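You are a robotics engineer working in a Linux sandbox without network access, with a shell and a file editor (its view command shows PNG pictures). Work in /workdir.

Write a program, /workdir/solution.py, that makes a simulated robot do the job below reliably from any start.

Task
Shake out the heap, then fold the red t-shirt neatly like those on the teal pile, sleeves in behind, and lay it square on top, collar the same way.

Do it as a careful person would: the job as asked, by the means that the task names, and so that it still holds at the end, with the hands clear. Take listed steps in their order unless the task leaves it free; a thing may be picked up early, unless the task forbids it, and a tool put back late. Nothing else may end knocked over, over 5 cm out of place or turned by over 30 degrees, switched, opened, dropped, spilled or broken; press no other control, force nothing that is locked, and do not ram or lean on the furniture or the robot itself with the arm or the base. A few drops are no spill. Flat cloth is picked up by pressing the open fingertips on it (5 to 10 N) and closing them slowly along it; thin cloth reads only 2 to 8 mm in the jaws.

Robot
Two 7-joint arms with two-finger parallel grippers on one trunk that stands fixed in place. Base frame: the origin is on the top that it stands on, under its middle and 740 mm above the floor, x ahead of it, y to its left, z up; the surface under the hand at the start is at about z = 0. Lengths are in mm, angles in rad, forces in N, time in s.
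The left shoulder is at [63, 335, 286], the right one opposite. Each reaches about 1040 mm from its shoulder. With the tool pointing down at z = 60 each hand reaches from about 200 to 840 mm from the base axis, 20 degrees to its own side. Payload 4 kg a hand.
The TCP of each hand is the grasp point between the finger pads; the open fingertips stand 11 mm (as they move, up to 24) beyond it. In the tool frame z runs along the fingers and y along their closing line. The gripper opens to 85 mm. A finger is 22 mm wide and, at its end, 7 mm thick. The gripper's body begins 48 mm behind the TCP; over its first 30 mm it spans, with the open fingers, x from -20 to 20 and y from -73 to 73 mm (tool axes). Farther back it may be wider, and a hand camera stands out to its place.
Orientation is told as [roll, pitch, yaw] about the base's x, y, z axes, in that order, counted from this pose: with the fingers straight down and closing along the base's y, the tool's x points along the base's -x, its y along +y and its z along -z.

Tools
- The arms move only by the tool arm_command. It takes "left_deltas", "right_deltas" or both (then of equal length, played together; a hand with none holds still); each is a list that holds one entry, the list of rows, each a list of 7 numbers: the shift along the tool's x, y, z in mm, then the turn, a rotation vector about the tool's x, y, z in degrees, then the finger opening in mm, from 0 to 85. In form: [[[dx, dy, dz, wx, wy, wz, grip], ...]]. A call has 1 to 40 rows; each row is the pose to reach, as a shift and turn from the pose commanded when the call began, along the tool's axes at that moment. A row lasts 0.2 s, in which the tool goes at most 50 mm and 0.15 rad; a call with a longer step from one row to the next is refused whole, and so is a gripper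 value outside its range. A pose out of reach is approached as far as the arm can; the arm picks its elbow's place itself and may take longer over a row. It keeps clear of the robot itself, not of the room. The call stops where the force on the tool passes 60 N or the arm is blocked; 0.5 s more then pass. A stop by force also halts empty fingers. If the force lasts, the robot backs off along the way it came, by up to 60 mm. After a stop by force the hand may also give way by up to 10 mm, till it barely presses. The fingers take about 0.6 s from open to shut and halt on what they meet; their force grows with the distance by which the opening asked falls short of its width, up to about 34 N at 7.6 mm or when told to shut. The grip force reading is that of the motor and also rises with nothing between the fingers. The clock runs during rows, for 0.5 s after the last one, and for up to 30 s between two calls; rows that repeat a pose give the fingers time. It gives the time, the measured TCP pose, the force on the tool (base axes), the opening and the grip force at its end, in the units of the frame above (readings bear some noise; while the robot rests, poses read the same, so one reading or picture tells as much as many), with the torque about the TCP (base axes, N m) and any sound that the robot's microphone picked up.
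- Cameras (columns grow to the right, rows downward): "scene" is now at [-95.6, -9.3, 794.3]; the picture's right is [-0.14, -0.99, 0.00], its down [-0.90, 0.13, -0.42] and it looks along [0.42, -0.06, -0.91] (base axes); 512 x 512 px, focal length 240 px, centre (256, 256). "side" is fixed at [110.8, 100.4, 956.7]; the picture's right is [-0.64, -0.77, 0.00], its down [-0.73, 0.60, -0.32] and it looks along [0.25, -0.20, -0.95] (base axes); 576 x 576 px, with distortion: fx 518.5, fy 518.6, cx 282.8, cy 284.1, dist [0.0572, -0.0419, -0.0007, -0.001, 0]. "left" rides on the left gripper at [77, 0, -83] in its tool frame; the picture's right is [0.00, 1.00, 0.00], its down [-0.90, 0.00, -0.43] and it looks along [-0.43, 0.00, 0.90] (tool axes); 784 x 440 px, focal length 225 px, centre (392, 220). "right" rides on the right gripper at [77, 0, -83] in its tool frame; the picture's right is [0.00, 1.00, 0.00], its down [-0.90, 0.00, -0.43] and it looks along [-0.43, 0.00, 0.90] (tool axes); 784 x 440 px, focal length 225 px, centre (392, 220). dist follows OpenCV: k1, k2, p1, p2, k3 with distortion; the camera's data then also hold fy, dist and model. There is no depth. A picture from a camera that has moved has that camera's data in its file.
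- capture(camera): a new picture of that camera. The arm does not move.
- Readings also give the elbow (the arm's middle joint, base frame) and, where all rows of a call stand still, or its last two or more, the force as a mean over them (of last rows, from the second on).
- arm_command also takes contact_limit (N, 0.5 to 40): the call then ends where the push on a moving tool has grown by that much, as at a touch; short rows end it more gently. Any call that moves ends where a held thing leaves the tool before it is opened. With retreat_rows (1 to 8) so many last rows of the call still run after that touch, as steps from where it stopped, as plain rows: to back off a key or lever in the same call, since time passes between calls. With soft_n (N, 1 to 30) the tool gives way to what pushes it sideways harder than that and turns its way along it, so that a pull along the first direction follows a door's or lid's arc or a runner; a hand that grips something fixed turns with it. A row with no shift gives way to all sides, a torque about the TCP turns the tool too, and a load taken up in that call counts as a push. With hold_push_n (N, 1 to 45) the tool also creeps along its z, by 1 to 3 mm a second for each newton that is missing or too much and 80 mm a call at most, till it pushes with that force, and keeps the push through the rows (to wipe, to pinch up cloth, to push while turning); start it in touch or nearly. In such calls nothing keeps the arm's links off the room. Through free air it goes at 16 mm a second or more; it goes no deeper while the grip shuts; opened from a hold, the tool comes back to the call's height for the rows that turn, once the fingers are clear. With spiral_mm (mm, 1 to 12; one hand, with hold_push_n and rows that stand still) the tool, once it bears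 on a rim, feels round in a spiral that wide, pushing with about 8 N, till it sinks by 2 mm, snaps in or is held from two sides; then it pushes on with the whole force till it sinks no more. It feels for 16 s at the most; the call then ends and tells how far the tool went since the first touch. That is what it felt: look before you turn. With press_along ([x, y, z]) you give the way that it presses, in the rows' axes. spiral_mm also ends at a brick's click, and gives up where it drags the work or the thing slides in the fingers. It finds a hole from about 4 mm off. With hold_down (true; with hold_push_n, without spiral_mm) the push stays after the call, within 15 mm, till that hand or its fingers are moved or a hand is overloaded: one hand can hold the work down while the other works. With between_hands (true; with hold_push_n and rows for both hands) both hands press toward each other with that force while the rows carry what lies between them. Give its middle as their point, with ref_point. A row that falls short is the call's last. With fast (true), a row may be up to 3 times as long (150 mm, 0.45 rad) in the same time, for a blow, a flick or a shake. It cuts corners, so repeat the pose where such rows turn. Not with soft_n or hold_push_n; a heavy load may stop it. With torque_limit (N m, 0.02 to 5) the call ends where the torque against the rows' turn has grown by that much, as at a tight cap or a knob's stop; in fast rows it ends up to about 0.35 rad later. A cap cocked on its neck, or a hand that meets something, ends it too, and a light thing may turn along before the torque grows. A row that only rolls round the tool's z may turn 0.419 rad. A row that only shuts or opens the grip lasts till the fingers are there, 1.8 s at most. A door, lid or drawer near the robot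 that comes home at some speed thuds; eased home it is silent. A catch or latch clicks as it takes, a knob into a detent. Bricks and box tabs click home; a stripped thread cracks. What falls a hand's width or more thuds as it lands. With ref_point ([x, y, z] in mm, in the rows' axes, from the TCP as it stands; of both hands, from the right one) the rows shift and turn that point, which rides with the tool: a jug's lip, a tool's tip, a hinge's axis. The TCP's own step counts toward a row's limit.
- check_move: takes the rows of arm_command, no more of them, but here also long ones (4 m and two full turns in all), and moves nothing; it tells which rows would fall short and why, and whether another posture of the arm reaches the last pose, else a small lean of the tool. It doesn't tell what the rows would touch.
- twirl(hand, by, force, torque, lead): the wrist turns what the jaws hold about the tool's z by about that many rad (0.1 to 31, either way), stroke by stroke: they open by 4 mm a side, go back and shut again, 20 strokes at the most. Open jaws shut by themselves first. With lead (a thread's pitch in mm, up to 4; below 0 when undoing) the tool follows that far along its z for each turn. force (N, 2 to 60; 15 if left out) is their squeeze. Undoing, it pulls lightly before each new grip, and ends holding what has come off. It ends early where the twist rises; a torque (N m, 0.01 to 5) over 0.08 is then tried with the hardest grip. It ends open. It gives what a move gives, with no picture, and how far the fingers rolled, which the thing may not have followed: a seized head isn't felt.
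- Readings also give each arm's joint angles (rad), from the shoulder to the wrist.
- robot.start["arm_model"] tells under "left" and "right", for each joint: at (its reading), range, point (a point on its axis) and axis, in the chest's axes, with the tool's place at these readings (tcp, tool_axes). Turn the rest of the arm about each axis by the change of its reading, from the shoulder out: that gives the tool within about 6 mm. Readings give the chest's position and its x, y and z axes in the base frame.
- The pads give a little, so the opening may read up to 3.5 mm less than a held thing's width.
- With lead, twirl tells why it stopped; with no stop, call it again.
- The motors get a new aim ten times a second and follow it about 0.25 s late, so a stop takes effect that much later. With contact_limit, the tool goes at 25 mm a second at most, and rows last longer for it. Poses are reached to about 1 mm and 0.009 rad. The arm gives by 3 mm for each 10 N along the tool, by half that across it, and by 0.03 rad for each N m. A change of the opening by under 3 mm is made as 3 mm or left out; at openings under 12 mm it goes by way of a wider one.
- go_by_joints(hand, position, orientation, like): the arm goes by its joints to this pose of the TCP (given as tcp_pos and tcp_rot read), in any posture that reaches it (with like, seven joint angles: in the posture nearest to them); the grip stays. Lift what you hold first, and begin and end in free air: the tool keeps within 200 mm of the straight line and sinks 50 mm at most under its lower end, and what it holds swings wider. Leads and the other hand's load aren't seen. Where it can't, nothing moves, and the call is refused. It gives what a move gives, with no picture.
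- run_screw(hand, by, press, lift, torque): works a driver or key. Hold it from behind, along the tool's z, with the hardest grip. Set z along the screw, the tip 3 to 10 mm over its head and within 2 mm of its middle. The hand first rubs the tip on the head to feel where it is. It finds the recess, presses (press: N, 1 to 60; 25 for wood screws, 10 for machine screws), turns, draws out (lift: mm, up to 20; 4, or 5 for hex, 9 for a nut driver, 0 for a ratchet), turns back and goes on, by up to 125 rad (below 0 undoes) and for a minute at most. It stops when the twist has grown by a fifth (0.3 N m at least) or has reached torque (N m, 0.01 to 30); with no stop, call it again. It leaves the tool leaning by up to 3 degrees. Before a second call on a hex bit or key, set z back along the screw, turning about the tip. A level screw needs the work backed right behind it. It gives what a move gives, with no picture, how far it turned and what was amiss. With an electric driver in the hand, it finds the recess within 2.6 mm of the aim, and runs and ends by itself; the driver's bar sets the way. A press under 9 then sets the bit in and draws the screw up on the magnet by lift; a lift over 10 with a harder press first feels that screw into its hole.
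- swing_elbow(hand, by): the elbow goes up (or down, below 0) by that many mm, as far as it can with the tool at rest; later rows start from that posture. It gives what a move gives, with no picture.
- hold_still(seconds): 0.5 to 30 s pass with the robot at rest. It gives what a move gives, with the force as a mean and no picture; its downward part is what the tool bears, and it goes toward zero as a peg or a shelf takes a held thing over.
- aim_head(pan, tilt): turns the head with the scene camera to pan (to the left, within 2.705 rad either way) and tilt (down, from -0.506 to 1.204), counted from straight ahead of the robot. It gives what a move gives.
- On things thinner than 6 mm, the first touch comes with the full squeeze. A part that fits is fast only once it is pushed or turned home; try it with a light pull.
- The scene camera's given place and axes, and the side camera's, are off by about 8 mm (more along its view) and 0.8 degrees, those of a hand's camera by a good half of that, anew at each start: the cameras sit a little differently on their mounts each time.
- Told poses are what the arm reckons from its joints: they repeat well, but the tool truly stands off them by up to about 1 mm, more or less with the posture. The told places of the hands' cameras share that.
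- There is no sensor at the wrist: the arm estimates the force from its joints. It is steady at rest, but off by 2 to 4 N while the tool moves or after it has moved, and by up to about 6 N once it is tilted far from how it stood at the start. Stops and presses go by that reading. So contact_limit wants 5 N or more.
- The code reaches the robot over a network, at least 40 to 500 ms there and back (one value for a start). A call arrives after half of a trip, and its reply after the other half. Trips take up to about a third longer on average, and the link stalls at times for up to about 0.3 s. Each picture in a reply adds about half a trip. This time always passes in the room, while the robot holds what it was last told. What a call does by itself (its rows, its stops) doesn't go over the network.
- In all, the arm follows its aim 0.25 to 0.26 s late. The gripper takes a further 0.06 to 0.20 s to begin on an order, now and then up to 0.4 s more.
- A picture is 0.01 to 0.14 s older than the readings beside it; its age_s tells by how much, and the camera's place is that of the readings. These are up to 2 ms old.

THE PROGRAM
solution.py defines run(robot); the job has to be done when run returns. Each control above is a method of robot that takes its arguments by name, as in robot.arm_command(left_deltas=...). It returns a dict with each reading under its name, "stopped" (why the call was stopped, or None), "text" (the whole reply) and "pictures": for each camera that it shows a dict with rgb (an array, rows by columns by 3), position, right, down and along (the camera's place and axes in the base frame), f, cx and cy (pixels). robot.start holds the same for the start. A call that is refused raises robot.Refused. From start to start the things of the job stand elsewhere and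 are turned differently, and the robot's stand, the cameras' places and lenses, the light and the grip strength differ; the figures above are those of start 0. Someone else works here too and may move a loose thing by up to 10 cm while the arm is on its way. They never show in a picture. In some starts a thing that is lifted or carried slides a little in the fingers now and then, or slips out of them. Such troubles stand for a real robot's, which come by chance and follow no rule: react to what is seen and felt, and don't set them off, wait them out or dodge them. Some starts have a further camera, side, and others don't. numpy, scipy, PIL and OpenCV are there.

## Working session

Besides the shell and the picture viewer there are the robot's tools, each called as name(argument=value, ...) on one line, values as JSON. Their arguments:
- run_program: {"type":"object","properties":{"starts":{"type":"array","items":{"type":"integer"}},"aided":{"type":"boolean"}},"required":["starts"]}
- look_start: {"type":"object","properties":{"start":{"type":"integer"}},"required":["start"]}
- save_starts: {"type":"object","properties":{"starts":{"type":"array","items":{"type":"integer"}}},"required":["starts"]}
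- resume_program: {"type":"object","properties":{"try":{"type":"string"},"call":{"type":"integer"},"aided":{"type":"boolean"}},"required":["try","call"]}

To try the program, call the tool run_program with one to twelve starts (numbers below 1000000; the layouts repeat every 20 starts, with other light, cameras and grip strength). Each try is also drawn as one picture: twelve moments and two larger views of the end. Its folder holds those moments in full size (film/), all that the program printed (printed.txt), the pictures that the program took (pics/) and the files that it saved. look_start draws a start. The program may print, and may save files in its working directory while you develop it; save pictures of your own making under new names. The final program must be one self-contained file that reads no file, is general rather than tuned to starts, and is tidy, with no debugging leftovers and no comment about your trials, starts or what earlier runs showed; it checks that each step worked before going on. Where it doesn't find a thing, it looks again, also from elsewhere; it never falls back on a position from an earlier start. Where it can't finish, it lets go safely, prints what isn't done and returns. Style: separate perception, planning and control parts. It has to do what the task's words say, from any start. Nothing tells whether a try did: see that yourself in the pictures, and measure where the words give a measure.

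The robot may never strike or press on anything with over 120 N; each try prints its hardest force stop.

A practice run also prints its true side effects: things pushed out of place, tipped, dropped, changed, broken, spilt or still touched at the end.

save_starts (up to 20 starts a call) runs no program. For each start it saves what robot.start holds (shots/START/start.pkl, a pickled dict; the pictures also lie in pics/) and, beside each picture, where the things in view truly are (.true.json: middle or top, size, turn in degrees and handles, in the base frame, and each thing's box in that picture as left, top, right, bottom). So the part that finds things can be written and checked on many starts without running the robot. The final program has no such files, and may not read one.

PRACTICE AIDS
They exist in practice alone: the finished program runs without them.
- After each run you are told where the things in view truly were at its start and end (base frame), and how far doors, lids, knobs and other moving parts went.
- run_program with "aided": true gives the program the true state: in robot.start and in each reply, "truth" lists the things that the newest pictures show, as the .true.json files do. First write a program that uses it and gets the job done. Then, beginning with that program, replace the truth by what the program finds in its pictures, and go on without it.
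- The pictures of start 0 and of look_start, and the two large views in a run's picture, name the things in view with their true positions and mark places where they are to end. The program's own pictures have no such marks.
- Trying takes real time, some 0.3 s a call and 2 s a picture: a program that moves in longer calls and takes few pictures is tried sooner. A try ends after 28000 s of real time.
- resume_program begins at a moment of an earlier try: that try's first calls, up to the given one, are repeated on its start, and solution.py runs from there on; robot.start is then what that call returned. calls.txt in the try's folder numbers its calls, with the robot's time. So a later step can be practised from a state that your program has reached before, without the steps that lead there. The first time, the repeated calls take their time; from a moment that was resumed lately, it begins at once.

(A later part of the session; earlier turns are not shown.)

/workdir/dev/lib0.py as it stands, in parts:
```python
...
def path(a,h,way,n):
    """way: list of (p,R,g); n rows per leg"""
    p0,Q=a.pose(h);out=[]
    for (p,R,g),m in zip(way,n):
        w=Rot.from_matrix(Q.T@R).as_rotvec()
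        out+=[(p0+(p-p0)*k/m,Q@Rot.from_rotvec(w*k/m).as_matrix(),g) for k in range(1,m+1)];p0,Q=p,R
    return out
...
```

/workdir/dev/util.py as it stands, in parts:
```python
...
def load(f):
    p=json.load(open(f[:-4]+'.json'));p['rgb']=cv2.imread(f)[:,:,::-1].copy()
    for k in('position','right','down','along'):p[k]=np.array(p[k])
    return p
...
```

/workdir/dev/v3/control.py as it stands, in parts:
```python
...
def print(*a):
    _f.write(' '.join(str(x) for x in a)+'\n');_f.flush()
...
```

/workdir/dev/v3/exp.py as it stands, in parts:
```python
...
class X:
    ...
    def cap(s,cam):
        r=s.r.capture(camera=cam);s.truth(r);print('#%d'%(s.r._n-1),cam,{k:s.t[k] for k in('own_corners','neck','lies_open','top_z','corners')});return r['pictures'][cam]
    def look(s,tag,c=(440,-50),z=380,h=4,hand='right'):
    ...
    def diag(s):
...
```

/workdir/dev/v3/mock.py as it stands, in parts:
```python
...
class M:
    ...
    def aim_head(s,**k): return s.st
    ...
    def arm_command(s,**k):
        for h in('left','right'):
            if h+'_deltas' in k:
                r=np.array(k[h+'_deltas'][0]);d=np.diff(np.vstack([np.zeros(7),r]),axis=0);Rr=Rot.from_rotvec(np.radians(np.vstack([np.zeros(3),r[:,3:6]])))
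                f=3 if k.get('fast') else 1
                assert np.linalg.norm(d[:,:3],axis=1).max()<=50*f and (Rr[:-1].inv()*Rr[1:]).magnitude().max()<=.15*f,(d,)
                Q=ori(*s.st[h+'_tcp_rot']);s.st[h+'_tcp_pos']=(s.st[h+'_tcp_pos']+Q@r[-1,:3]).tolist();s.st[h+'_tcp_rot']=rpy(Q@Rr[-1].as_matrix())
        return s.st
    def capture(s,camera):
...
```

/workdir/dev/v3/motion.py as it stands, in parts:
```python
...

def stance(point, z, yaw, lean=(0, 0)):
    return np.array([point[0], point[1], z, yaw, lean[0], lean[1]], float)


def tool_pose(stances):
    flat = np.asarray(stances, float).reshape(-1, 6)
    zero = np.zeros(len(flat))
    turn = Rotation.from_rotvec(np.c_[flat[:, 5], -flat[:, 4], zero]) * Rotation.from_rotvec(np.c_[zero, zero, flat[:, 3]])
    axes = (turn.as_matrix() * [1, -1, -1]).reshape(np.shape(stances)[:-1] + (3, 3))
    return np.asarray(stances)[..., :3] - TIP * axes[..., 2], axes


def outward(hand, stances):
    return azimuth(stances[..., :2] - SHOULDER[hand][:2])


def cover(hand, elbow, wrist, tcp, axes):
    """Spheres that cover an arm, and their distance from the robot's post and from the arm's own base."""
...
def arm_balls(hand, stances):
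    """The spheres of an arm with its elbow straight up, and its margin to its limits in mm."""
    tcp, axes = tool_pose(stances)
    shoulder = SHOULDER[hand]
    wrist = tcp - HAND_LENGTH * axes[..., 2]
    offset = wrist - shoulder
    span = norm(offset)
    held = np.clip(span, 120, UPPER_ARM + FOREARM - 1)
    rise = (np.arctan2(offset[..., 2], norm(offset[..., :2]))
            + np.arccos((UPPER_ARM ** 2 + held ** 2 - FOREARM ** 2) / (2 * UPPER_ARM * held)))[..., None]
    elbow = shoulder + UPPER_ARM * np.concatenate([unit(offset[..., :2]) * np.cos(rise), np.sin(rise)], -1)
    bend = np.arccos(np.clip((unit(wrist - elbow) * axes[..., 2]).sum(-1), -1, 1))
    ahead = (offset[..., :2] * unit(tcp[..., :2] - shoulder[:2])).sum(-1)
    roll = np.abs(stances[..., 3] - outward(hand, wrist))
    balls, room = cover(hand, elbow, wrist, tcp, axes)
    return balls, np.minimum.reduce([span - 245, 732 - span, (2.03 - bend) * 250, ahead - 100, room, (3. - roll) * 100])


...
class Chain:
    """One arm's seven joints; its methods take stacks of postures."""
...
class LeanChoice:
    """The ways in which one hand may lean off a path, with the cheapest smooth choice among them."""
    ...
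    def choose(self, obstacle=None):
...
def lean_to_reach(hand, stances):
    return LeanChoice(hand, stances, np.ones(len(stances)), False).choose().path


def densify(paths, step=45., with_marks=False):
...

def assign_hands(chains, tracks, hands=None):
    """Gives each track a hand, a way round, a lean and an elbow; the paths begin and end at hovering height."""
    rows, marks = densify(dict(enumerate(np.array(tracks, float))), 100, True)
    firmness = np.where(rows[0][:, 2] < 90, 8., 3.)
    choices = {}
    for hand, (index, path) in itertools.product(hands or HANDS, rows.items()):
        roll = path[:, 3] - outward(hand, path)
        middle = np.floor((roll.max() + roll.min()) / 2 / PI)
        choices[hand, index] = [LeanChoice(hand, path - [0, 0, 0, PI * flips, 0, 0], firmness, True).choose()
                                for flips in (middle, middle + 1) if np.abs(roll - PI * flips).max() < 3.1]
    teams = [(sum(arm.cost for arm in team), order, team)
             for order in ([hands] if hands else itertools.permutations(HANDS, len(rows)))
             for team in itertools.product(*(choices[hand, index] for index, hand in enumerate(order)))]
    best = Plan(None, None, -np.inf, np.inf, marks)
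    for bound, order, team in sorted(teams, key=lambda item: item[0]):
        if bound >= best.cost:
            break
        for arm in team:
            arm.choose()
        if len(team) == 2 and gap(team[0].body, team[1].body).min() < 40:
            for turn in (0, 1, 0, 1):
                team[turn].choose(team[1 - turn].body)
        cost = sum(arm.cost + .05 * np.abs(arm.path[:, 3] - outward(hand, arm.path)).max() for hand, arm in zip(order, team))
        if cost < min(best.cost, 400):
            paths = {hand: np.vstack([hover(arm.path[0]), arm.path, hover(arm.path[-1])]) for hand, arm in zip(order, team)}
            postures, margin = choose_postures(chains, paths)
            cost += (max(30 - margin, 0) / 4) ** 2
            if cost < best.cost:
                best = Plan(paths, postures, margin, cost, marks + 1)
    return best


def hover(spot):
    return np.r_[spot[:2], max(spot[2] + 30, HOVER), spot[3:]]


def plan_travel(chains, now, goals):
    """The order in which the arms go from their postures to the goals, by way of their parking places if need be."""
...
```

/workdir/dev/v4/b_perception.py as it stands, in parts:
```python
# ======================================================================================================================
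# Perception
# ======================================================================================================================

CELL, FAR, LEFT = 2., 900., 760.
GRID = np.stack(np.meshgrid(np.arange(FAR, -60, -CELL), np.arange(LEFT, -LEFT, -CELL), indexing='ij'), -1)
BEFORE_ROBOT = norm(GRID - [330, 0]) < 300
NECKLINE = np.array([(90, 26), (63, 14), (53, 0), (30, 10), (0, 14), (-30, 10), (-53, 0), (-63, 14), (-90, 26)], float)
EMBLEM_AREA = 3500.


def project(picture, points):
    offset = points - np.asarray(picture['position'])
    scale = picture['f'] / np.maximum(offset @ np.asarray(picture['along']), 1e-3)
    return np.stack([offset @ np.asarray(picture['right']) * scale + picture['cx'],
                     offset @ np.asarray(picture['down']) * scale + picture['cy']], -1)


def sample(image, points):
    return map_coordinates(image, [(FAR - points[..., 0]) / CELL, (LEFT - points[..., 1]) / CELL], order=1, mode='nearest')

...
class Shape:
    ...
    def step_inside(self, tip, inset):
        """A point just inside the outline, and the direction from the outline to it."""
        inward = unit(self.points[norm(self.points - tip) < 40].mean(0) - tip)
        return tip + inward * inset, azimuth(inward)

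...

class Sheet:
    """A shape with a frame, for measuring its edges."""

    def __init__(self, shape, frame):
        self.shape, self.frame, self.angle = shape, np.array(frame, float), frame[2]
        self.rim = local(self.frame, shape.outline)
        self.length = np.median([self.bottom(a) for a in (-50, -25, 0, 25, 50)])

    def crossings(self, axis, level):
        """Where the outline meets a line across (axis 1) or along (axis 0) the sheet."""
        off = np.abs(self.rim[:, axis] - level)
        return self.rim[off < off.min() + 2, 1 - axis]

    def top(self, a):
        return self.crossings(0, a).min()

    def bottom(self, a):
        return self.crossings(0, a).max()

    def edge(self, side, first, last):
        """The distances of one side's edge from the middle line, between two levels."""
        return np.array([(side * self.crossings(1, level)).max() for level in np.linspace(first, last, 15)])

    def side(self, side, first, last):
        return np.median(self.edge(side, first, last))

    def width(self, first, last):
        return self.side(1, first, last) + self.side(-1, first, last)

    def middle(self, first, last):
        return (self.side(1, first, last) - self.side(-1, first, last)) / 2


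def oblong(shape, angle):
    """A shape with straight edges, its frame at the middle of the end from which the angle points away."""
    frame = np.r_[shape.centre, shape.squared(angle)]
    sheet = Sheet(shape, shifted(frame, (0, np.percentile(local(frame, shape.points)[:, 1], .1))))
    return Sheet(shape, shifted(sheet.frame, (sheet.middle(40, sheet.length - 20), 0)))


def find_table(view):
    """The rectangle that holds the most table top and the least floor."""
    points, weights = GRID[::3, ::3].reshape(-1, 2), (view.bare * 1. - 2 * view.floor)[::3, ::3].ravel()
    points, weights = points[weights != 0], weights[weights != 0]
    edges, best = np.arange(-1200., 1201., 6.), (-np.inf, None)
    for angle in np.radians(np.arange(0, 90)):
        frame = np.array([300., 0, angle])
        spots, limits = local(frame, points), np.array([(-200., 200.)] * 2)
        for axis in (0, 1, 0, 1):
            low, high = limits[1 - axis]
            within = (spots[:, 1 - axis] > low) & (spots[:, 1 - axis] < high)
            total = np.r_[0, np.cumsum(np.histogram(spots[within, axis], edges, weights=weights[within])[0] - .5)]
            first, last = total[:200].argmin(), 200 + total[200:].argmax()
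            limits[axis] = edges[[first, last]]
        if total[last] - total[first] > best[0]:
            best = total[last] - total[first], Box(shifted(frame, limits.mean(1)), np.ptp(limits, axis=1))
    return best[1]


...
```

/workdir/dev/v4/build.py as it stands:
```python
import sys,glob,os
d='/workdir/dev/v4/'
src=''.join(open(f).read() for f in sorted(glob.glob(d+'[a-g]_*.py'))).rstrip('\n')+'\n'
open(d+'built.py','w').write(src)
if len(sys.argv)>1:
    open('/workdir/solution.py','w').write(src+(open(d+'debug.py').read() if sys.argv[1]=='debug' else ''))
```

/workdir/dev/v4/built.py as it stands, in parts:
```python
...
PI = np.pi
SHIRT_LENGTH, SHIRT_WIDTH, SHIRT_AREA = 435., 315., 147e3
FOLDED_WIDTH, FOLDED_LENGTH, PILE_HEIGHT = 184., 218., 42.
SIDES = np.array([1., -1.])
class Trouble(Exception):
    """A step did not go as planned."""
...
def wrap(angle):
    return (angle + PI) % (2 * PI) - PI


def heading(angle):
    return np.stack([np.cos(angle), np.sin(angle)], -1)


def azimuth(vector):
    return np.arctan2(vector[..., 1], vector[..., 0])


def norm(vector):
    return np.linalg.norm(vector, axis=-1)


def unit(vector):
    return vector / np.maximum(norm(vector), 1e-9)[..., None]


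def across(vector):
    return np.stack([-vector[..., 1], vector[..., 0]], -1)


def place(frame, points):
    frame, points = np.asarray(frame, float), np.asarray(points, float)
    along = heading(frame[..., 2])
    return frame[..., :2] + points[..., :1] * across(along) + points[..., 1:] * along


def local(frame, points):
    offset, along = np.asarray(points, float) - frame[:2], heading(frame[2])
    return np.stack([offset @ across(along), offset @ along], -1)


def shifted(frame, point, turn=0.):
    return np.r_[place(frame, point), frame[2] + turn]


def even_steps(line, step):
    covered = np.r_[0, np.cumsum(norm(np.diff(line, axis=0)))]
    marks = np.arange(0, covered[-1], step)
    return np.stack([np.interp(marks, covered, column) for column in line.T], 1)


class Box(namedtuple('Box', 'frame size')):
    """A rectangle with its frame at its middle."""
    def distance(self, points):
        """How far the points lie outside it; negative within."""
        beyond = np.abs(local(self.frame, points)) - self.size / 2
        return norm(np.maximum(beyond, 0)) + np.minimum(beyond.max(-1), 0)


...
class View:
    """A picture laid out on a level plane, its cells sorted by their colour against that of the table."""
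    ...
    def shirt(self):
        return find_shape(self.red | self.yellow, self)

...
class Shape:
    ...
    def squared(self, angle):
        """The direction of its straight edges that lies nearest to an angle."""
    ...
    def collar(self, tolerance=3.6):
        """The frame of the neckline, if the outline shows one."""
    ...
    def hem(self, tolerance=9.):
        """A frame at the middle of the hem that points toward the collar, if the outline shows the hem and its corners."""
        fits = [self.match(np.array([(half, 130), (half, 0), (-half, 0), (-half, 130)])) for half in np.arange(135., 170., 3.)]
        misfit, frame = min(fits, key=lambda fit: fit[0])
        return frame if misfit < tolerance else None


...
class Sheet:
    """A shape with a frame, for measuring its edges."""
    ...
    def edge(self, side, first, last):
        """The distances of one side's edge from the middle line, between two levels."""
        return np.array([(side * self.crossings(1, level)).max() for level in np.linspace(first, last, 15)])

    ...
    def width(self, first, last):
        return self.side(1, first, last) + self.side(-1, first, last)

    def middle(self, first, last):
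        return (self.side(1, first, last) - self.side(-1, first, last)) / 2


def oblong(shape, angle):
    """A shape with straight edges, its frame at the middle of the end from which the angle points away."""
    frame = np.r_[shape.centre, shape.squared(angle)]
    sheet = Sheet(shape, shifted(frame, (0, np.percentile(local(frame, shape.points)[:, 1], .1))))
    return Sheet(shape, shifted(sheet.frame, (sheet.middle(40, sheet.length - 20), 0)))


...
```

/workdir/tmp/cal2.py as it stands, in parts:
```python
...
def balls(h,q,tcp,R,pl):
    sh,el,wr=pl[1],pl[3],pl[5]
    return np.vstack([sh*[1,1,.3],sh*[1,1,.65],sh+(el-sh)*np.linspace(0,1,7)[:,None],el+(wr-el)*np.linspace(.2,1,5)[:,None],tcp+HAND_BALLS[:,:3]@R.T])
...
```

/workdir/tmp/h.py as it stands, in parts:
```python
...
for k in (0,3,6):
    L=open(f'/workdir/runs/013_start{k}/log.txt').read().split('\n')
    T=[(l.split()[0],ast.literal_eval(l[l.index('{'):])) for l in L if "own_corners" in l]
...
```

View /workdir/tmp/o.jpg

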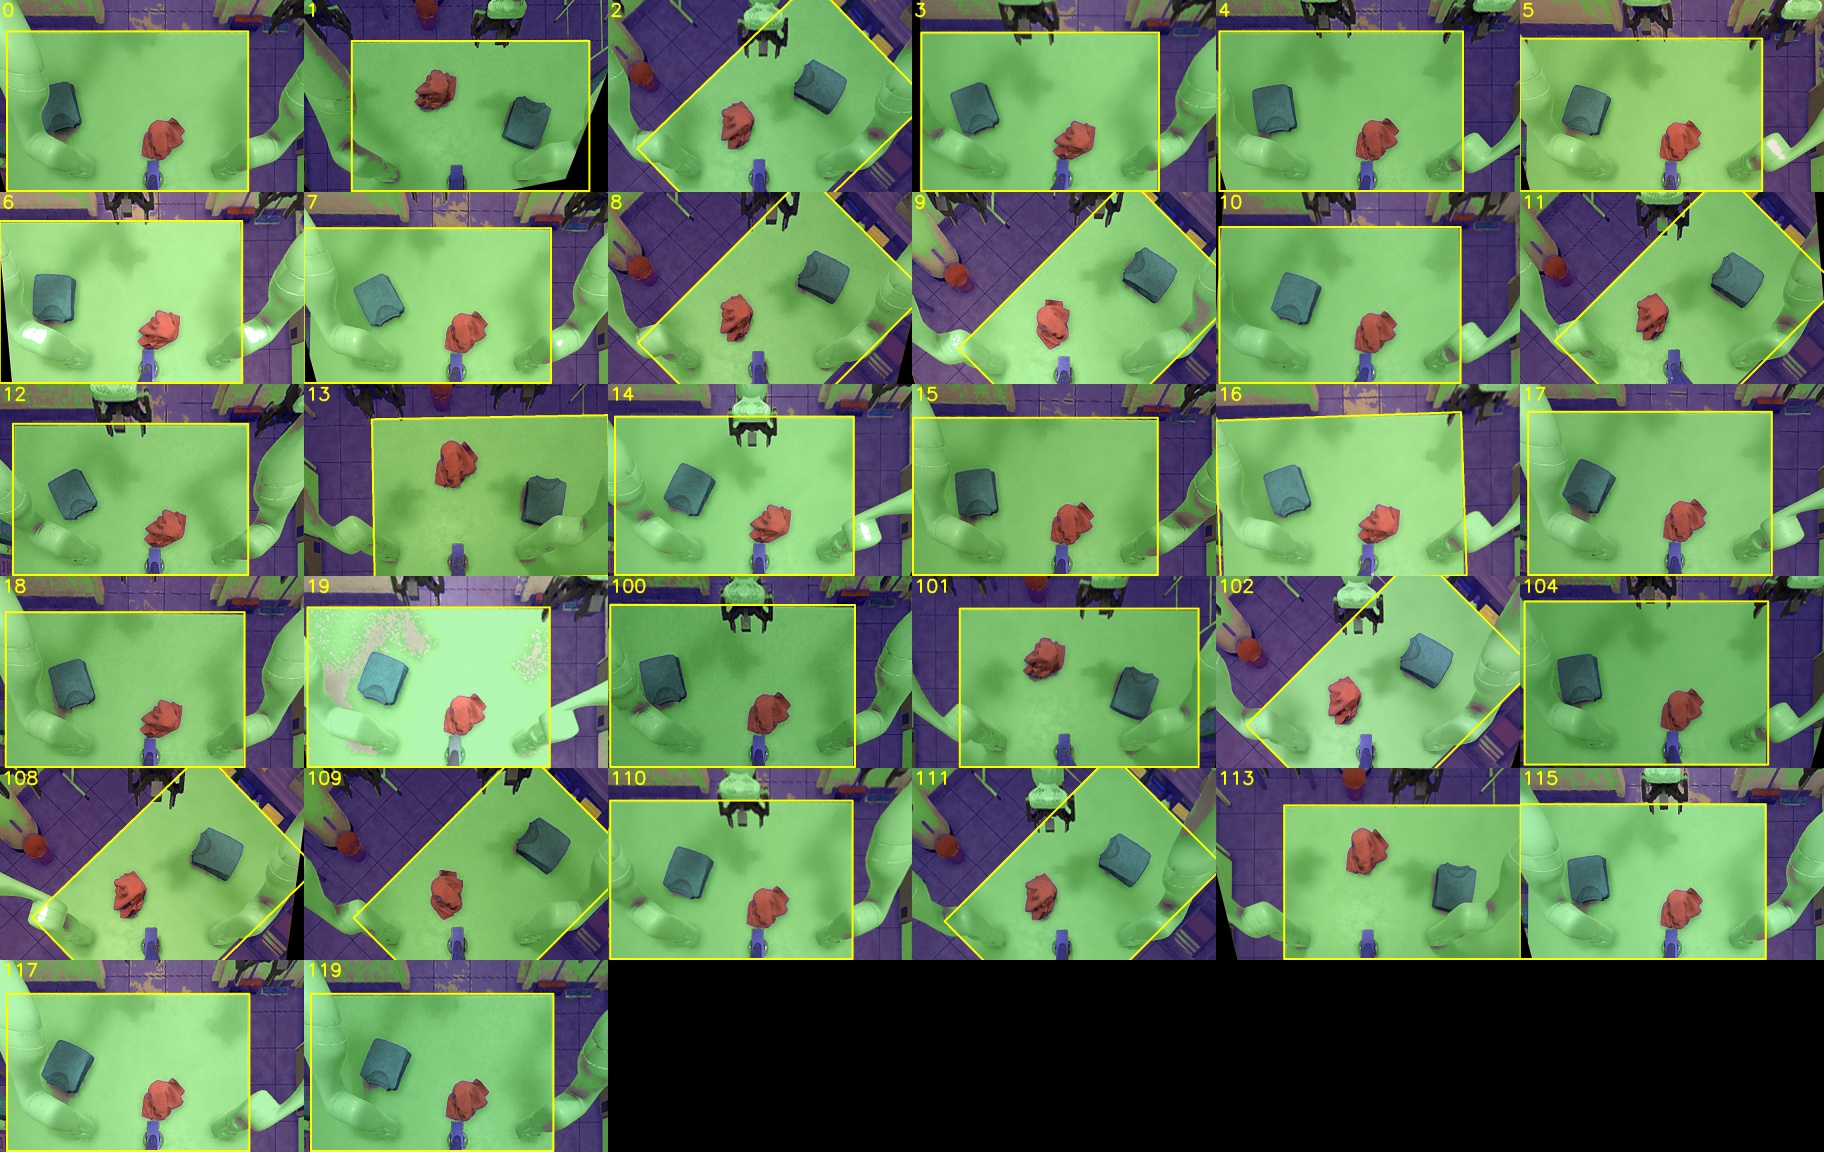

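```bash
cd /workdir; cat > /tmp/t2.py <<'E'
import sys; sys.path.insert(0,'/workdir/dev/v4');sys.path.insert(0,'/workdir/dev')
import pickle,glob,time,re
from built import *
from util import load
np.set_printoptions(suppress=True,linewidth=200,precision=0)
T=Box(np.array([340,130,0.]),np.array([1200,800.]))
for n in (0,3,4,6,5,7,10,12,14,16,17,18):
    d=f'/workdir/runs/013_start{n}';log=open(d+'/log.txt').read()
    caps=re.findall(r"#(\d+) (right|left) (\{.*\})",log);fs=sorted(glob.glob(d+'/pics/*_right.png')+glob.glob(d+'/pics/*_left.png'));fs=[f for f in fs if '/000_' not in f]
    for k,(f,c) in enumerate(list(zip(fs,caps))[2:]):
        t=eval(c[2]);s=View(load(f),4 if t['lies_open']>.4 else 15,T).shirt();col=s.collar(6);cg=s.collar();hem=s.hem()
        err=lambda c:None if c is None else int(norm(place(c,(0,27))-t['neck'][:2]))
        line='%d.%d o%.2f A%.2f cut%d em%.2f col %s/%s hem %d'%(n,k+1,t['lies_open'],s.area/SHIRT_AREA,s.cut_off,s.emblem_share,err(cg),err(col),hem is not None)
        if t['lies_open']>.8 and cg is not None:
            S=Sheet(s,cg);L=S.length;line+=' L%d hemw %d mid %d sq %.2f'%(L,S.width(L-80,L-25),S.middle(L-80,L-25),s.squared(cg[2])-cg[2])+(' em%s'%local(cg,s.emblem) if s.emblem is not None else '')
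        elif n in(0,3,4,6) and col is not None and err(col)<30 and k>1:
            S=oblong(s,col[2]);L=S.length;line+=' L%d col%s'%(L,local(S.frame,col[:2]))+''.join('\n      %s'%S.edge(g,40,L-15) for g in(1,-1))+(' em%s'%local(S.frame,s.emblem) if s.emblem is not None else '')
        print(line)
E
python3 /tmp/t2.py
```

```text
0.1 o0.62 A0.58 cut0 em0.73 col 17/17 hem 0
0.2 o0.90 A0.86 cut0 em0.89 col 21/21 hem 1 L419 hemw 306 mid -9 sq -0.02 em[ -7. 150.]
0.3 o0.75 A0.71 cut0 em0.00 col 18/18 hem 0 L416 col[-40.  -5.]
      [122. 162. 199. 190. 177. 160. 116. 117. 117. 118. 118. 118. 118. 118. 118.]
      [122. 121. 119. 118. 118. 117. 118. 118. 119. 118. 117. 117. 118. 118. 119.]
0.4 o0.52 A0.49 cut0 em0.00 col 19/19 hem 0 L415 col[-7. -4.]
      [88. 81. 83. 84. 84. 86. 88. 88. 89. 89. 89. 89. 87. 85. 82.]
      [91. 89. 88. 87. 87. 87. 87. 88. 87. 87. 87. 86. 86. 85. 86.]
0.5 o0.28 A0.24 cut0 em0.85 col None/26 hem 0 L211 col[ 2. -3.]
      [90. 90. 90. 88. 88. 87. 87. 87. 87. 86. 86. 86. 86. 87. 89.]
      [84. 82. 83. 84. 86. 87. 87. 88. 88. 88. 87. 88. 87. 87. 87.] em[ 14. 144.]
0.6 o0.26 A0.33 cut0 em1.19 col None/92 hem 0
3.1 o0.53 A0.53 cut0 em0.00 col None/161 hem 0
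3.2 o0.66 A0.65 cut0 em0.00 col None/199 hem 1
3.3 o0.91 A0.91 cut0 em1.02 col 19/19 hem 1 L410 hemw 313 mid -6 sq -0.01 em[ -4. 154.]
3.4 o0.66 A0.66 cut0 em0.00 col None/16 hem 0 L405 col[45. -3.]
      [120. 117. 114. 113. 113. 112. 111. 111. 111. 112. 112. 112. 110. 107. 112.]
      [110. 157. 198. 196. 180. 161. 113. 112. 112. 112. 111. 110. 108. 107. 104.]
3.5 o0.46 A0.45 cut0 em0.00 col None/16 hem 0 L407 col[ 9. -2.]
      [81. 80. 79. 80. 81. 81. 82. 82. 83. 83. 84. 84. 82. 80. 86.]
      [75. 76. 77. 80. 81. 82. 83. 84. 84. 84. 84. 83. 83. 79. 81.]
3.6 o0.25 A0.23 cut0 em0.73 col None/133 hem 0
3.7 o0.23 A0.26 cut0 em1.05 col None/94 hem 0
4.1 o0.68 A0.67 cut1 em0.94 col 17/17 hem 0
4.2 o0.87 A0.89 cut0 em0.84 col 8/8 hem 1 L424 hemw 318 mid -18 sq -0.02 em[-12. 151.]
4.3 o0.73 A0.74 cut0 em0.00 col 6/6 hem 0 L428 col[-42.  -5.]
      [123. 165. 200. 189. 176. 159. 118. 118. 118. 118. 119. 119. 119. 119. 120.]
      [125. 121. 120. 120. 119. 120. 119. 120. 119. 119. 119. 119. 119. 117. 120.]
4.4 o0.50 A0.50 cut0 em0.00 col 7/7 hem 0 L429 col[-6. -5.]
      [76. 82. 83. 85. 85. 87. 89. 89. 89. 89. 89. 88. 87. 85. 84.]
      [89. 87. 86. 86. 87. 87. 88. 87. 87. 87. 87. 87. 86. 83. 86.]
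6.1 o0.55 A0.56 cut0 em0.00 col None/21 hem 0
6.2 o0.79 A0.81 cut0 em0.00 col 16/16 hem 0
6.3 o0.88 A0.90 cut0 em0.00 col 17/17 hem 1 L430 hemw 313 mid -5 sq 0.02
6.4 o0.93 A0.95 cut0 em0.84 col 11/11 hem 1 L431 hemw 309 mid -3 sq -0.02 em[  3. 150.]
6.5 o0.73 A0.74 cut0 em0.00 col None/11 hem 0 L429 col[45. -4.]
      [123. 124. 124. 122. 121. 121. 121. 121. 120. 120. 119. 118. 117. 117. 107.]
      [117. 164. 203. 196. 181. 162. 119. 120. 121. 122. 122. 120. 116. 112. 110.]
6.6 o0.51 A0.50 cut0 em0.00 col None/11 hem 0 L431 col[ 5. -3.]
      [83. 85. 85. 85. 86. 87. 87. 88. 88. 88. 89. 89. 88. 91. 75.]
      [76. 83. 84. 86. 86. 87. 88. 89. 89. 89. 89. 89. 87. 89. 82.]
6.7 o0.26 A0.25 cut0 em0.69 col None/18 hem 0 L218 col[-10.  -3.]
      [80. 83. 87. 88. 88. 86. 87. 87. 88. 88. 88. 88. 88. 89. 88.]
      [86. 87. 90. 89. 89. 89. 88. 87. 87. 87. 87. 87. 89. 89. 87.] em[-16. 145.]
6.8 o0.31 A0.35 cut0 em0.89 col None/212 hem 1
5.1 o0.65 A0.66 cut0 em0.00 col None/191 hem 1
5.2 o0.89 A0.92 cut0 em0.83 col 11/11 hem 1 L409 hemw 310 mid -13 sq 0.02 em[-11. 152.]
5.3 o0.55 A0.56 cut0 em0.78 col None/171 hem 0
7.1 o0.50 A0.48 cut0 em0.00 col 18/18 hem 0
7.2 o0.72 A0.72 cut0 em0.44 col None/134 hem 1
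7.3 o0.90 A0.90 cut0 em0.96 col 11/11 hem 1 L422 hemw 312 mid 0 sq -0.01 em[ -0. 164.]
7.4 o0.53 A0.53 cut0 em0.99 col None/156 hem 0
10.1 o0.56 A0.56 cut0 em0.00 col None/185 hem 1
10.2 o0.56 A0.56 cut0 em0.00 col None/186 hem 0
10.3 o0.60 A0.61 cut0 em0.00 col 12/12 hem 0
10.4 o0.88 A0.90 cut0 em0.00 col 19/19 hem 1 L429 hemw 317 mid 4 sq -0.02
10.5 o0.50 A0.51 cut0 em0.93 col 17/17 hem 0
10.6 o0.40 A0.43 cut0 em1.09 col 7/7 hem 0
12.1 o0.61 A0.60 cut0 em0.00 col None/98 hem 0
12.2 o0.72 A0.71 cut0 em0.00 col 12/12 hem 0
12.3 o0.88 A0.87 cut0 em0.00 col 17/17 hem 1 L423 hemw 308 mid -1 sq 0.04
12.4 o0.45 A0.45 cut0 em0.92 col None/82 hem 0
14.1 o0.59 A0.61 cut0 em0.00 col None/96 hem 0
14.2 o0.90 A0.93 cut0 em0.00 col 11/11 hem 0 L411 hemw 293 mid -8 sq -0.03
14.3 o0.87 A0.91 cut0 em0.00 col 19/19 hem 1 L433 hemw 316 mid -7 sq -0.00
14.4 o0.52 A0.55 cut0 em0.97 col 7/7 hem 0
14.5 o0.44 A0.50 cut0 em1.13 col 12/12 hem 1
16.1 o0.57 A0.56 cut0 em0.00 col None/92 hem 0
16.2 o0.71 A0.67 cut0 em0.00 col None/None hem 1
16.3 o0.95 A0.91 cut0 em0.85 col 16/16 hem 1 L423 hemw 306 mid -6 sq -0.01 em[ -7. 147.]
16.4 o0.53 A0.50 cut0 em0.75 col None/13 hem 0
16.5 o0.40 A0.44 cut0 em1.13 col 11/11 hem 0
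16.6 o0.26 A0.30 cut0 em1.15 col None/1 hem 0
17.1 o0.55 A0.53 cut0 em0.64 col 19/19 hem 0
17.2 o0.81 A0.80 cut0 em0.74 col 16/16 hem 1 L394 hemw 310 mid 23 sq 0.19 em[  4. 140.]
17.3 o0.81 A0.79 cut0 em0.82 col 16/16 hem 1 L389 hemw 311 mid 17 sq 0.18 em[  2. 141.]
17.4 o0.79 A0.79 cut0 em0.79 col 15/15 hem 1
17.5 o0.78 A0.77 cut0 em0.86 col 15/15 hem 1
17.6 o0.78 A0.78 cut0 em0.84 col 16/16 hem 1
17.7 o0.81 A0.79 cut0 em0.84 col None/14 hem 1
18.1 o0.59 A0.61 cut0 em0.00 col None/162 hem 0
18.2 o0.84 A0.88 cut0 em0.00 col 16/16 hem 0 L390 hemw 290 mid -2 sq -0.03
18.3 o0.87 A0.91 cut0 em0.00 col 16/16 hem 1 L434 hemw 319 mid -11 sq 0.01
18.4 o0.43 A0.44 cut0 em0.93 col None/156 hem 0
```

```bash
cd /workdir/dev/v4 && python3 - <<'E'
s=open('b_perception.py').read()
i=s.index('class Sheet:');j=s.index('def find_table')
s=s[:i]+'''class Sheet:
    """An outline with a frame, for measuring its edges."""

    def __init__(self, outline, frame):
        self.frame, self.angle, self.rim = np.array(frame, float), frame[2], local(frame, outline)
        self.length = np.median([self.bottom(a) for a in (-50, -25, 0, 25, 50)])
        self.centre = place(frame, (0, self.length / 2))

    def crossings(self, axis, level):
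        off = np.abs(self.rim[:, axis] - level)
        return self.rim[off < off.min() + 2, 1 - axis]

    def top(self, a):
        return self.crossings(0, a).min()

    def bottom(self, a):
        return self.crossings(0, a).max()

    def edge(self, side, first, last):
        """How far one side's edge lies from the middle line, between two levels; levels below 0 count from the bottom."""
        levels = np.linspace(first % self.length, last % self.length, 21)
        return np.array([(side * self.crossings(1, level)).max() for level in levels])

    def side(self, side, first, last):
        return np.median(self.edge(side, first, last))

    def width(self, first, last):
        return self.side(1, first, last) + self.side(-1, first, last)

    def middle(self, first, last):
        return (self.side(1, first, last) - self.side(-1, first, last)) / 2

    def wider_side(self):
        return np.sign(self.rim[:, 0].max() + self.rim[:, 0].min())

    def overhang(self):
        """The most by which anything sticks out beyond its straight sides and its bottom."""
        sides = [(side * self.rim[:, 0]).max() - self.side(side, 40, -20) for side in SIDES]
        return max(*sides, self.rim[:, 1].max() - self.length)

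    def box(self):
        return Box(np.r_[self.centre, self.angle], np.array([self.width(40, -20), self.length]))


def oblong(shape, angle):
    """A shape with straight edges, its frame at the middle of the end from which the angle points away."""
    frame = np.r_[shape.centre, shape.squared(angle)]
    frame = shifted(frame, (0, local(frame, shape.outline)[:, 1].min() - 1))
    return Sheet(shape.outline, shifted(frame, (Sheet(shape.outline, frame).middle(-130, -20), 0)))


def find_table(scene, *close_views):
    """The rectangle that holds the most table top and the least floor; close views count for more."""
    weights = sum((1 if view is scene else 2) * (view.bare - 2. * view.floor)[::3, ::3] for view in (scene, *close_views))
    points, weights = GRID[::3, ::3][weights != 0], np.clip(weights[weights != 0], -2, 1)
    edges, best = np.arange(-1200., 1201., 6.), (-np.inf, None)
    for angle in np.radians(np.arange(0, 90)):
        frame = np.array([300., 0, angle])
        spots, limits = local(frame, points), np.array([(-200., 200.)] * 2)
        for axis in (0, 1, 0, 1):
            low, high = limits[1 - axis]
            within = (spots[:, 1 - axis] > low) & (spots[:, 1 - axis] < high)
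            total = np.r_[0, np.cumsum(np.histogram(spots[within, axis], edges, weights=weights[within])[0] - .5)]
            first, last = total[:200].argmin(), 200 + total[200:].argmax()
            limits[axis] = edges[[first, last]]
        if total[last] - total[first] > best[0]:
            best = total[last] - total[first], Box(shifted(frame, limits.mean(1)), np.ptp(limits, axis=1))
    return best[1]


def as_pile(shape):
    """The box of the top shirt on the pile, pointing away from its collar."""
    collar = shape.collar(4.5)
    if collar is None:
        return None
    box = oblong(shape, collar[2]).box()
    return box if np.abs(box.size - [FOLDED_WIDTH, FOLDED_LENGTH]).max() < 30 else None


def as_flat(shape, angle=None):
    """The shirt spread out face up, if that is how it lies."""
    collar = shape.collar()
    if collar is None or shape.emblem_share < .6 or shape.area < .82 * SHIRT_AREA:
        return None
    sheet = Sheet(shape.outline, collar)
    for _ in range(3):
        sheet = Sheet(shape.outline, sheet.frame + [0, 0, sheet.middle(-80, -25) / (sheet.length - 50)])
    checks = (abs(sheet.length - SHIRT_LENGTH) < 23, abs(sheet.width(-80, -25) - SHIRT_WIDTH) < 18,
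              max(abs(sheet.bottom(a) - sheet.length) for a in (-125, -100, 100, 125)) < 20,
              abs(shape.squared(sheet.angle) - sheet.angle) < .08, abs(local(sheet.frame, shape.emblem)[0]) < 16)
    return sheet if all(checks) else None


def as_half(shape, angle):
    """The shirt face down with one side folded in, if that is how it lies."""
    sheet = oblong(shape, angle)
    checks = (shape.emblem is None, abs(sheet.length - SHIRT_LENGTH) < 32,
              abs(sheet.width(-130, -20) - (SHIRT_WIDTH + FOLDED_WIDTH) / 2) < 20,
              np.ptp(sheet.edge(-sheet.wider_side(), 55, -35)) < 15)
    return sheet if all(checks) else None


def as_strip(shape, angle):
    """The shirt face down with both sides folded in, if that is how it lies."""
    sheet = oblong(shape, angle)
    widths = np.array([sheet.width(*levels) for levels in ((45, 120), (150, -130), (-100, -20))])
    checks = (shape.emblem is None, abs(sheet.length - SHIRT_LENGTH) < 32, sheet.overhang() < 14,
              np.abs(widths - FOLDED_WIDTH).max() < 22)
    return sheet if all(checks) else None


def as_bundle(shape, angle):
    """The neatly folded shirt with its collar on top, if that is how it lies."""
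    sheet = oblong(shape, angle)
    if shape.emblem_share < .6:
        return None
    aside, along = local(sheet.frame, shape.emblem)
    checks = (abs(aside) < 20, along > sheet.length / 2, sheet.overhang() < 13,
              abs(sheet.width(40, -20) - FOLDED_WIDTH) < 20, -12 < sheet.length - FOLDED_LENGTH < 24)
    return sheet if all(checks) else None


def misalignment(bundle, pile):
    """The most by which an edge of the bundle stands off the same edge of the pile."""
    box, corners = bundle.box(), np.array(list(itertools.product((-.5, .5), repeat=2)))
    return np.abs(local(pile.frame, place(box.frame, corners * box.size)) - corners * pile.size).max()


'''
open('b_perception.py','w').write(s)

m=open('../v3/motion.py').read()
body=m[m.index('def stance('):]
head='''# ======================================================================================================================
# Planning: the arms
# ======================================================================================================================

HANDS = ('left', 'right')
SHOULDER = {'left': np.array([62., 332., 286.]), 'right': np.array([62., -332., 286.])}
UPPER_ARM, FOREARM, HAND_LENGTH, TIP, HOVER = 421., 314., 309.5, 24., 120.
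CAMERA = np.array([77., 0, -83.])
PARK = {'left': np.array([470., 470., 210., .3, 0, 0]), 'right': np.array([470., -470., 210., -.3, 0, 0])}
HAND_BALLS = np.array([(0, 0, -250, 45), (0, 0, -190, 45), (0, 0, -130, 42), (0, 0, -10, 20), (0, 35, -75, 30),
                       (0, -35, -75, 30), (77, 0, -90, 25), (55, 0, -175, 40)], float)
RADII = np.r_[[50.] * 9, [45.] * 5, HAND_BALLS[:, 3]]
SWIVELS = np.array([-1.3, -.9, -.6, -.3, 0, .3, .6, 1])
LEANS = np.array(list(itertools.product((-.6, -.45, -.3, -.2, -.1, 0, .1, .2, .3, .45, .6, .8, 1), (-.35, -.2, -.1, 0, .1, .2, .35))))
LEAN_CHANGE = 12 * ((LEANS[:, None] - LEANS) ** 2).sum(-1)

Motion = namedtuple('Motion', 'paths postures marks cost')


'''
body=body.replace('''    balls, room = cover(hand, elbow, wrist, tcp, axes)
    return balls, np.minimum.reduce([span - 245, 732 - span, (2.03 - bend) * 250, ahead - 100, room, (3. - roll) * 100])''',
'''    balls, room = cover(hand, elbow, wrist, tcp, axes)
    floor = (balls[..., -4:, 2] - RADII[-4:]).min(-1) - np.minimum(stances[..., 2], PILE_HEIGHT) + 10
    return balls, np.minimum.reduce([span - 245, 732 - span, (2.03 - bend) * 250, ahead - 100, room, floor, (3. - roll) * 100])''')
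body=body.replace("best = Plan(None, None, -np.inf, np.inf, marks)","best = Motion(None, None, None, np.inf)")
body=body.replace('''            if cost < best.cost:
                best = Plan(paths, postures, margin, cost, marks + 1)''','''            if margin > -5 and cost < best.cost:
                best = Motion(paths, postures, marks + 1, cost)''')
body=body.replace("def assign_hands(chains, tracks, hands=None):","def assign_hands(chains, tracks):").replace("itertools.product(hands or HANDS, rows.items())","itertools.product(HANDS, rows.items())").replace("for order in ([hands] if hands else itertools.permutations(HANDS, len(rows)))","for order in itertools.permutations(HANDS, len(rows))")
body=body.replace("return np.r_[spot[:2], max(spot[2] + 30, HOVER), spot[3:]]","return np.r_[spot[:2], max(spot[2] + 60, HOVER), spot[3:]]")
body+='''

def viewpoint(centre, height):
    """The hand and the stance that best put a hand's camera at a height above a point."""
    options = {}
    for hand in HANDS:
        yaw = outward(hand, centre)
        goal = stance(centre, 0, yaw, .2 * heading(yaw))
        tcp, axes = tool_pose(goal)
        goal[:3] += np.r_[centre, height] - tcp - axes @ CAMERA
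        options[hand] = LeanChoice(hand, goal[None], np.full(1, 5.), False).choose()
    hand = min(HANDS, key=lambda name: options[name].cost + norm(centre - SHOULDER[name][:2]) / 1e3)
    return hand, options[hand].path[0]


'''
open('c_arms.py','w').write(head+body)
E
cat > d_gestures.py <<'E'
# ======================================================================================================================
# Planning: the gestures
# ======================================================================================================================

SPOTS = np.array(list(itertools.product(np.arange(200., 660., 20.), np.arange(-400., 420., 20.), np.radians(np.arange(0, 360, 15)))))
ROBOT_FEET = np.array([(35., 0.), (60., 330.), (60., -330.)])
SLIDE_PROFILE = np.array([(0, 56), (25, 70), (70, 102), (130, 127), (190, 112), (250, 85), (330, 70)], float)
FOLD_LOSS = 8.

Gesture = namedtuple('Gesture', 'name tracks centre angle opening thickness shake_at cost', defaults=(35., 7., None, 0.))
Plan = namedtuple('Plan', 'gesture motion cost')


def carry(grips, goals, turn, trail, hang, yaws, lead, drag, end_lean):
    """Tracks that lift cloth till it hangs free and lay it down again, so that it trails from the goals."""
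    start, end = grips.mean(0), goals.mean(0)
    lifted, above = start + lead * hang / 2, end + trail * (hang + drag)
    steps = [(start, 0, 0, 0), (start + (lifted - start) * .3, .4 * hang, 0, 0), (lifted, .9 * hang, .15, 0),
             ((lifted + above) / 2, hang + 20, .6, 0), (above, hang + 20, 1, 0),
             (end + trail * (.85 * hang + .7 * drag), .82 * hang, 1, 0),
             (end + trail * (.5 * hang + .4 * drag), .4 * hang + 5, 1, .4),
             (end + trail * .18 * hang, .06 * hang + 14, 1, 1), (end, 14, 1, 1)]
    firsts, lasts = local(np.r_[start, 0], grips), local(np.r_[end, turn], goals)
    return np.array([[stance(place((*middle, turn * share), first + (last - first) * share), z, yaw + turn * share,
                             trail * end_lean * lean) for middle, z, share, lean in steps]
                     for first, last, yaw in zip(firsts, lasts, yaws)])


def turn_over(grips, goals, yaws, end_heights, rise, end_lean):
    """Tracks that turn a part of the cloth over like a page."""
    return np.array([[stance(grip + way * (1 - np.cos(phase)) / 2, (rise * norm(way) / 2 + 8) * np.sin(phase) + z * phase / PI,
                             yaw, -unit(way) * end_lean * phase / PI) for phase in np.linspace(0, PI, 9)]
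                     for grip, way, yaw, z in zip(grips, goals - grips, yaws, end_heights)])


def slide_route(start, end):
    """The frames that a bundle's leading edge passes, so that the rest trails straight when it reaches the pile."""
    aside, along = local(end, start[:2])
    if along > -SLIDE_PROFILE[-1, 0] and abs(aside) < 40 - along / 3:
        return np.array([start, np.r_[end[:2], start[2] + wrap(end[2] - start[2])]])
    pivot, gate = place(start, (0, -70)), place(end, (0, -320))
    way = start[2] + wrap(azimuth(gate - pivot) - start[2])
    last, run = way + wrap(end[2] - way), heading(way) * min(70, norm(gate - pivot) / 2.2)
    leaving = [shifted(np.r_[pivot + run * share, start[2] + (way - start[2]) * share], (0, 80)) for share in (.33, .66, 1)]
    arriving = [shifted(np.r_[gate - run * (1 - share), way + (last - way) * share], (0, 75)) for share in (0, .5, 1)]
    return np.array([start, *leaving, *arriving, np.r_[end[:2], last]])


def strain(hand, points):
    """A rough cost of pinching at points with a hand."""
    reach, other = norm(points - SHOULDER[hand][:2]), norm(points - SHOULDER[hand][:2] * [1, -1])
    excess = np.maximum([(290 - reach) / 20, (reach - 680) / 25, (200 - norm(points)) / 15, (200 - other) / 15], 0)
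    return ((reach - 470) / 180) ** 2 + (excess ** 2).sum(0)


def pair_strain(*pairs):
    """A rough cost of taking two pinches through several pairs of points."""
    def cost(left, right):
        return strain('left', left) + strain('right', right) + (np.maximum(right[..., 1] - left[..., 1] - 40, 0) / 40) ** 2
    return np.minimum(*(sum(cost(pair[..., first, :], pair[..., 1 - first, :]) for pair in pairs) for first in (0, 1)))


def rectangle(half_width, first, last):
    return np.array([(half_width, first), (half_width, last), (-half_width, last), (-half_width, first)], float)


def model_sheet(frame, corners):
    return Sheet(place(frame, even_steps(np.vstack([corners, corners[:1]]), CELL)), frame)


class Planner:
    """Chooses where to pinch the shirt and where to lay it."""

    def __init__(self, chains, table, pile):
        self.chains, self.table, self.pile = chains, table, pile

    def room(self, points):
        feet = norm(points[..., None, :] - ROBOT_FEET).min(-1) - 70
        return np.minimum.reduce([-self.table.distance(points), self.pile.distance(points), feet])

    def crowding(self, points, margin=25.):
        return ((np.maximum(margin - self.room(points), 0) / 4) ** 2).mean(-1)

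    def ground(self, points):
        return np.where(self.pile.distance(points) < 0, PILE_HEIGHT, 0.)

    def spots(self, footprint, grips, goals, later_pairs, count):
        """The best frames for laying cloth with a footprint, unlike one another, each with a rough cost."""
        frames = SPOTS[self.room(SPOTS[:, :2]) > 40] - 0.
        middle = (footprint.min(0) + footprint.max(0)) / 2
        frames[:, :2] = place(frames, -middle)
        rim = even_steps(np.vstack([footprint, footprint[:1]]), 50)
        costs = self.crowding(place(frames[:, None], np.vstack([rim, (rim[::3] + middle) / 2])))
        costs += pair_strain(place(frames[:, None], goals), *grips)
        costs += sum(pair_strain(place(frames[:, None], pair)) for pair in later_pairs)
        centres, found = place(frames, middle), []
        for _ in range(count):
            best = costs.argmin()
            found.append((costs[best], frames[best]))
            costs[(norm(centres - centres[best]) < 110) & (np.abs(wrap(frames[:, 2] - frames[best, 2])) < .5)] = np.inf
        return found

    def plan(self, gesture):
        tracks = gesture.tracks.copy()
        grips = tracks[:, 0, :2]
        if (self.table.distance(grips) > -12).any() or (np.abs(self.pile.distance(grips)) < 28).any():
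            return Plan(gesture, None, np.inf)
        tracks[:, 0, 2] = self.ground(grips)
        withdrawn = tracks[:, -1:].copy()
        withdrawn[..., :3] -= 40 * tool_pose(withdrawn)[1][..., 2]
        motion = assign_hands(self.chains, np.concatenate([tracks, withdrawn], 1))
        return Plan(gesture, motion, motion.cost + gesture.cost)

    def cheapest(self, gestures, sequel=lambda gesture: ()):
        """The plan for the gesture that costs least together with the steps that are to follow it, or None."""
        best, least = None, np.inf
        for gesture in sorted(gestures, key=lambda option: option.cost):
            if gesture.cost + 3 >= least:
                break
            plan = self.plan(gesture)
            total = plan.cost
            for options in sequel(gesture):
                if total < least:
                    later = self.cheapest(options)
                    total += min(later.cost, 500) if later else 500
            if total < least:
                best, least = plan, total
        return best

    def drawings(self, grip, yaw):
        """Lifting the shirt by one point, shaking it and laying it down at its full length."""
        line = np.array([(0, -250), (0, 250)], float)
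        for cost, frame in self.spots(rectangle(60, -260, 270), (), line, (), 6):
            top = place(frame, (0, -200))
            track = [stance(grip, 0, yaw), stance(grip + (top - grip) * .25, 200, yaw)]
            track += [stance(place(frame, (0, along)), z, yaw) for along, z in ((-200, 510), (-160, 450), (30, 190), (200, 45), (260, 14))]
            yield Gesture('draw', np.array([track]), frame[:2], frame[2], shake_at=2, cost=cost)

    def layings(self, name, grips, angle, yaws, hang, faces=(1,), spread=185., lead=.6):
        """Lifting the shirt by two points, shaking it and laying it down, with the other face up where a face is -1."""
        half = norm(grips[0] - grips[1]) / 2 + 2
        footprint = np.array([(max(half + 20, spread), -30), (spread, hang), (-spread, hang), (-max(half + 20, spread), -30)])
        later = np.array([[(130, hang - 30), (-130, hang - 30)], [(0, 20), (0, hang - 20)]])
        for face in faces:
            goals = np.array([(face * half, 0), (-face * half, 0)])
            for cost, frame in self.spots(footprint, (grips,), goals, later, 8 // len(faces)):
                turn = wrap(frame[2] + PI * (face < 0) - angle)
                tracks = carry(grips, place(frame, goals), turn, heading(frame[2]), hang, yaws, heading(angle) * lead, 10, .5)
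                yield Gesture(name, tracks, place(frame, (0, hang / 2)), frame[2], shake_at=4, cost=cost)

    def by_ends(self, shape, inset):
        grips, yaws = map(np.array, zip(*(shape.step_inside(tip, inset) for tip in shape.ends())))
        return self.layings('stretch', grips, azimuth(grips[0] - grips[1]) - PI / 2, yaws, 290, (1, -1), 120, 0)

    def by_corners(self, shape, inset):
        """By the corner that lies farthest from the line between its ends, and by the end that is its neighbour."""
        ends, corners = shape.ends(), shape.corners()
        apex = corners[np.abs((corners - ends[0]) @ across(ends[1] - ends[0])).argmax()]
        grips = np.array([shape.step_inside(tip, inset)[0] for tip in (apex, ends[np.abs(norm(ends - apex) - 330).argmin()])])
        if across(grips[1] - grips[0]) @ (shape.centre - grips[0]) < 0:
            grips = grips[::-1]
        angle = azimuth(across(grips[1] - grips[0]))
        return self.layings('corners', grips, angle, [angle + PI / 2] * 2, 440)

    def by_shoulders(self, shape, collar, inset):
        sheet = Sheet(shape.outline, collar)
        grips = np.array([(a, sheet.top(a) + inset - 2) for a in SIDES * 128])
        if grips[:, 1].max() > 110 or min(sheet.rim[:, 0].max(), -sheet.rim[:, 0].min()) < 140:
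            return []
        return self.layings('spread', place(collar, grips), collar[2], collar[2] - SIDES * .35, 440 - grips[:, 1].mean())

    def by_hem(self, shape, hem, inset):
        sheet = Sheet(shape.outline, hem)
        grips = place(hem, [(a, sheet.top(a) + inset - 2) for a in (side * (sheet.side(side, 20, 70) - 24) for side in SIDES)])
        name, face = ('turn', -1) if shape.emblem is None else ('hem', 1)
        return self.layings(name, grips, hem[2], [hem[2] + PI / 2] * 2, 425, (face,))

    def opening_moves(self, shape, history, inset):
        """The kinds of gesture that may open the shirt further, the most promising first."""
        names = [None, None] + [gesture.name for gesture in history]
        share, collar, hem = shape.area / SHIRT_AREA, shape.collar(), shape.hem()
        if names[-1] == 'draw' and norm(np.subtract(*shape.ends())) > 340:
            yield self.by_ends(shape, inset)
        if share > .45 and 'draw' in names[-7:]:
            if hem is not None and (names[-1] == 'spread' or (share > .8 and shape.emblem is None)):
                yield self.by_hem(shape, hem, inset)
            if collar is not None and names[-2:] != ['spread'] * 2:
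                yield self.by_shoulders(shape, collar, inset)
            if hem is not None and names[-1] not in ('hem', 'turn'):
                yield self.by_hem(shape, hem, inset)
            if names[-3:].count('corners') < 2:
                yield self.by_corners(shape, inset)
        tips = shape.corners()
        if names[-1] == 'draw':
            tips = tips[np.argsort(-norm(tips - history[-1].tracks[0, -1, :2]))]
        elif collar is not None:
            yield self.drawings(place(collar, (0, 14 + inset)), collar[2] + PI / 2)
        for tip in tips:
            yield self.drawings(*shape.step_inside(tip, inset + 4))

    def open_further(self, shape, history, misses):
        fallback = None
        for gestures in self.opening_moves(shape, history, 16 + 6 * misses):
            plan = self.cheapest(gestures)
            if plan and plan.motion.cost < (25 if plan.gesture.name == 'draw' else 150):
                return plan
            fallback = min(filter(None, (fallback, plan)), key=lambda option: option.cost, default=None)
        return fallback

    def fold_first_side(self, sheet):
        """Lifts the shirt along one side's fold and lays it down on its face, so that this side falls on its back."""
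        half, length, gestures, sequels = FOLDED_WIDTH / 2, sheet.length, [], {}
        for side in SIDES:
            a = side * (half + FOLD_LOSS)
            points = np.array([(a, sheet.top(a) + 22), (a, sheet.bottom(a) - 20)])
            grips, goals = place(sheet.frame, points), points * [-1, 1] + [(0, -2), (0, 2)]
            footprint = np.array([(-half, 0), (-half, length), (158, length), (158, 195), (205, 190), (240, 110), (140, 35)]) * [side, 1]
            later = np.array([[(225, 125), (143, length - 20)], [(70, 35), (-70, 35)], [(70, length - 25), (-70, length - 25)]]) * [side, 1]
            for cost, frame in self.spots(footprint, (grips,), goals, later, 10):
                tracks = carry(grips, place(frame, goals), wrap(frame[2] - sheet.angle), side * across(heading(frame[2])), 345,
                               [sheet.angle] * 2, -side * across(heading(sheet.angle)) * .1, 30, .6)
                gestures.append(Gesture('first side', tracks, place(frame, (side * 60, length / 2)), frame[2], cost=cost))
                sequels[id(gestures[-1])] = (frame, footprint)
        return self.cheapest(gestures, lambda gesture: self.later_steps(*sequels[id(gesture)]))

    def later_steps(self, frame, footprint):
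        strip = model_sheet(frame, rectangle(FOLDED_WIDTH / 2, 0, SHIRT_LENGTH - 10))
        yield self.slides(model_sheet(shifted(frame, (0, SHIRT_LENGTH), PI), rectangle(FOLDED_WIDTH / 2, 0, FOLDED_LENGTH)))
        yield self.second_side_folds(model_sheet(frame, footprint))
        yield self.cross_folds(strip)

    def second_side_folds(self, sheet):
        """Turns the sleeve and the hem's corner of the other side over onto the back."""
        side, angle = sheet.wider_side(), sheet.angle
        sleeve = sheet.rim[(sheet.rim[:, 1] > 60) & (sheet.rim[:, 1] < 215)] * [side, 1]
        upper = sleeve[(sleeve @ [1, -.3]).argmax()]
        cuff = sleeve[sleeve[:, 0] > upper[0] - 65]
        along = unit(cuff[(cuff @ [1, 1.2]).argmax()] - upper + [0, 1])
        corner = sheet.side(side, -70, -20) - 14
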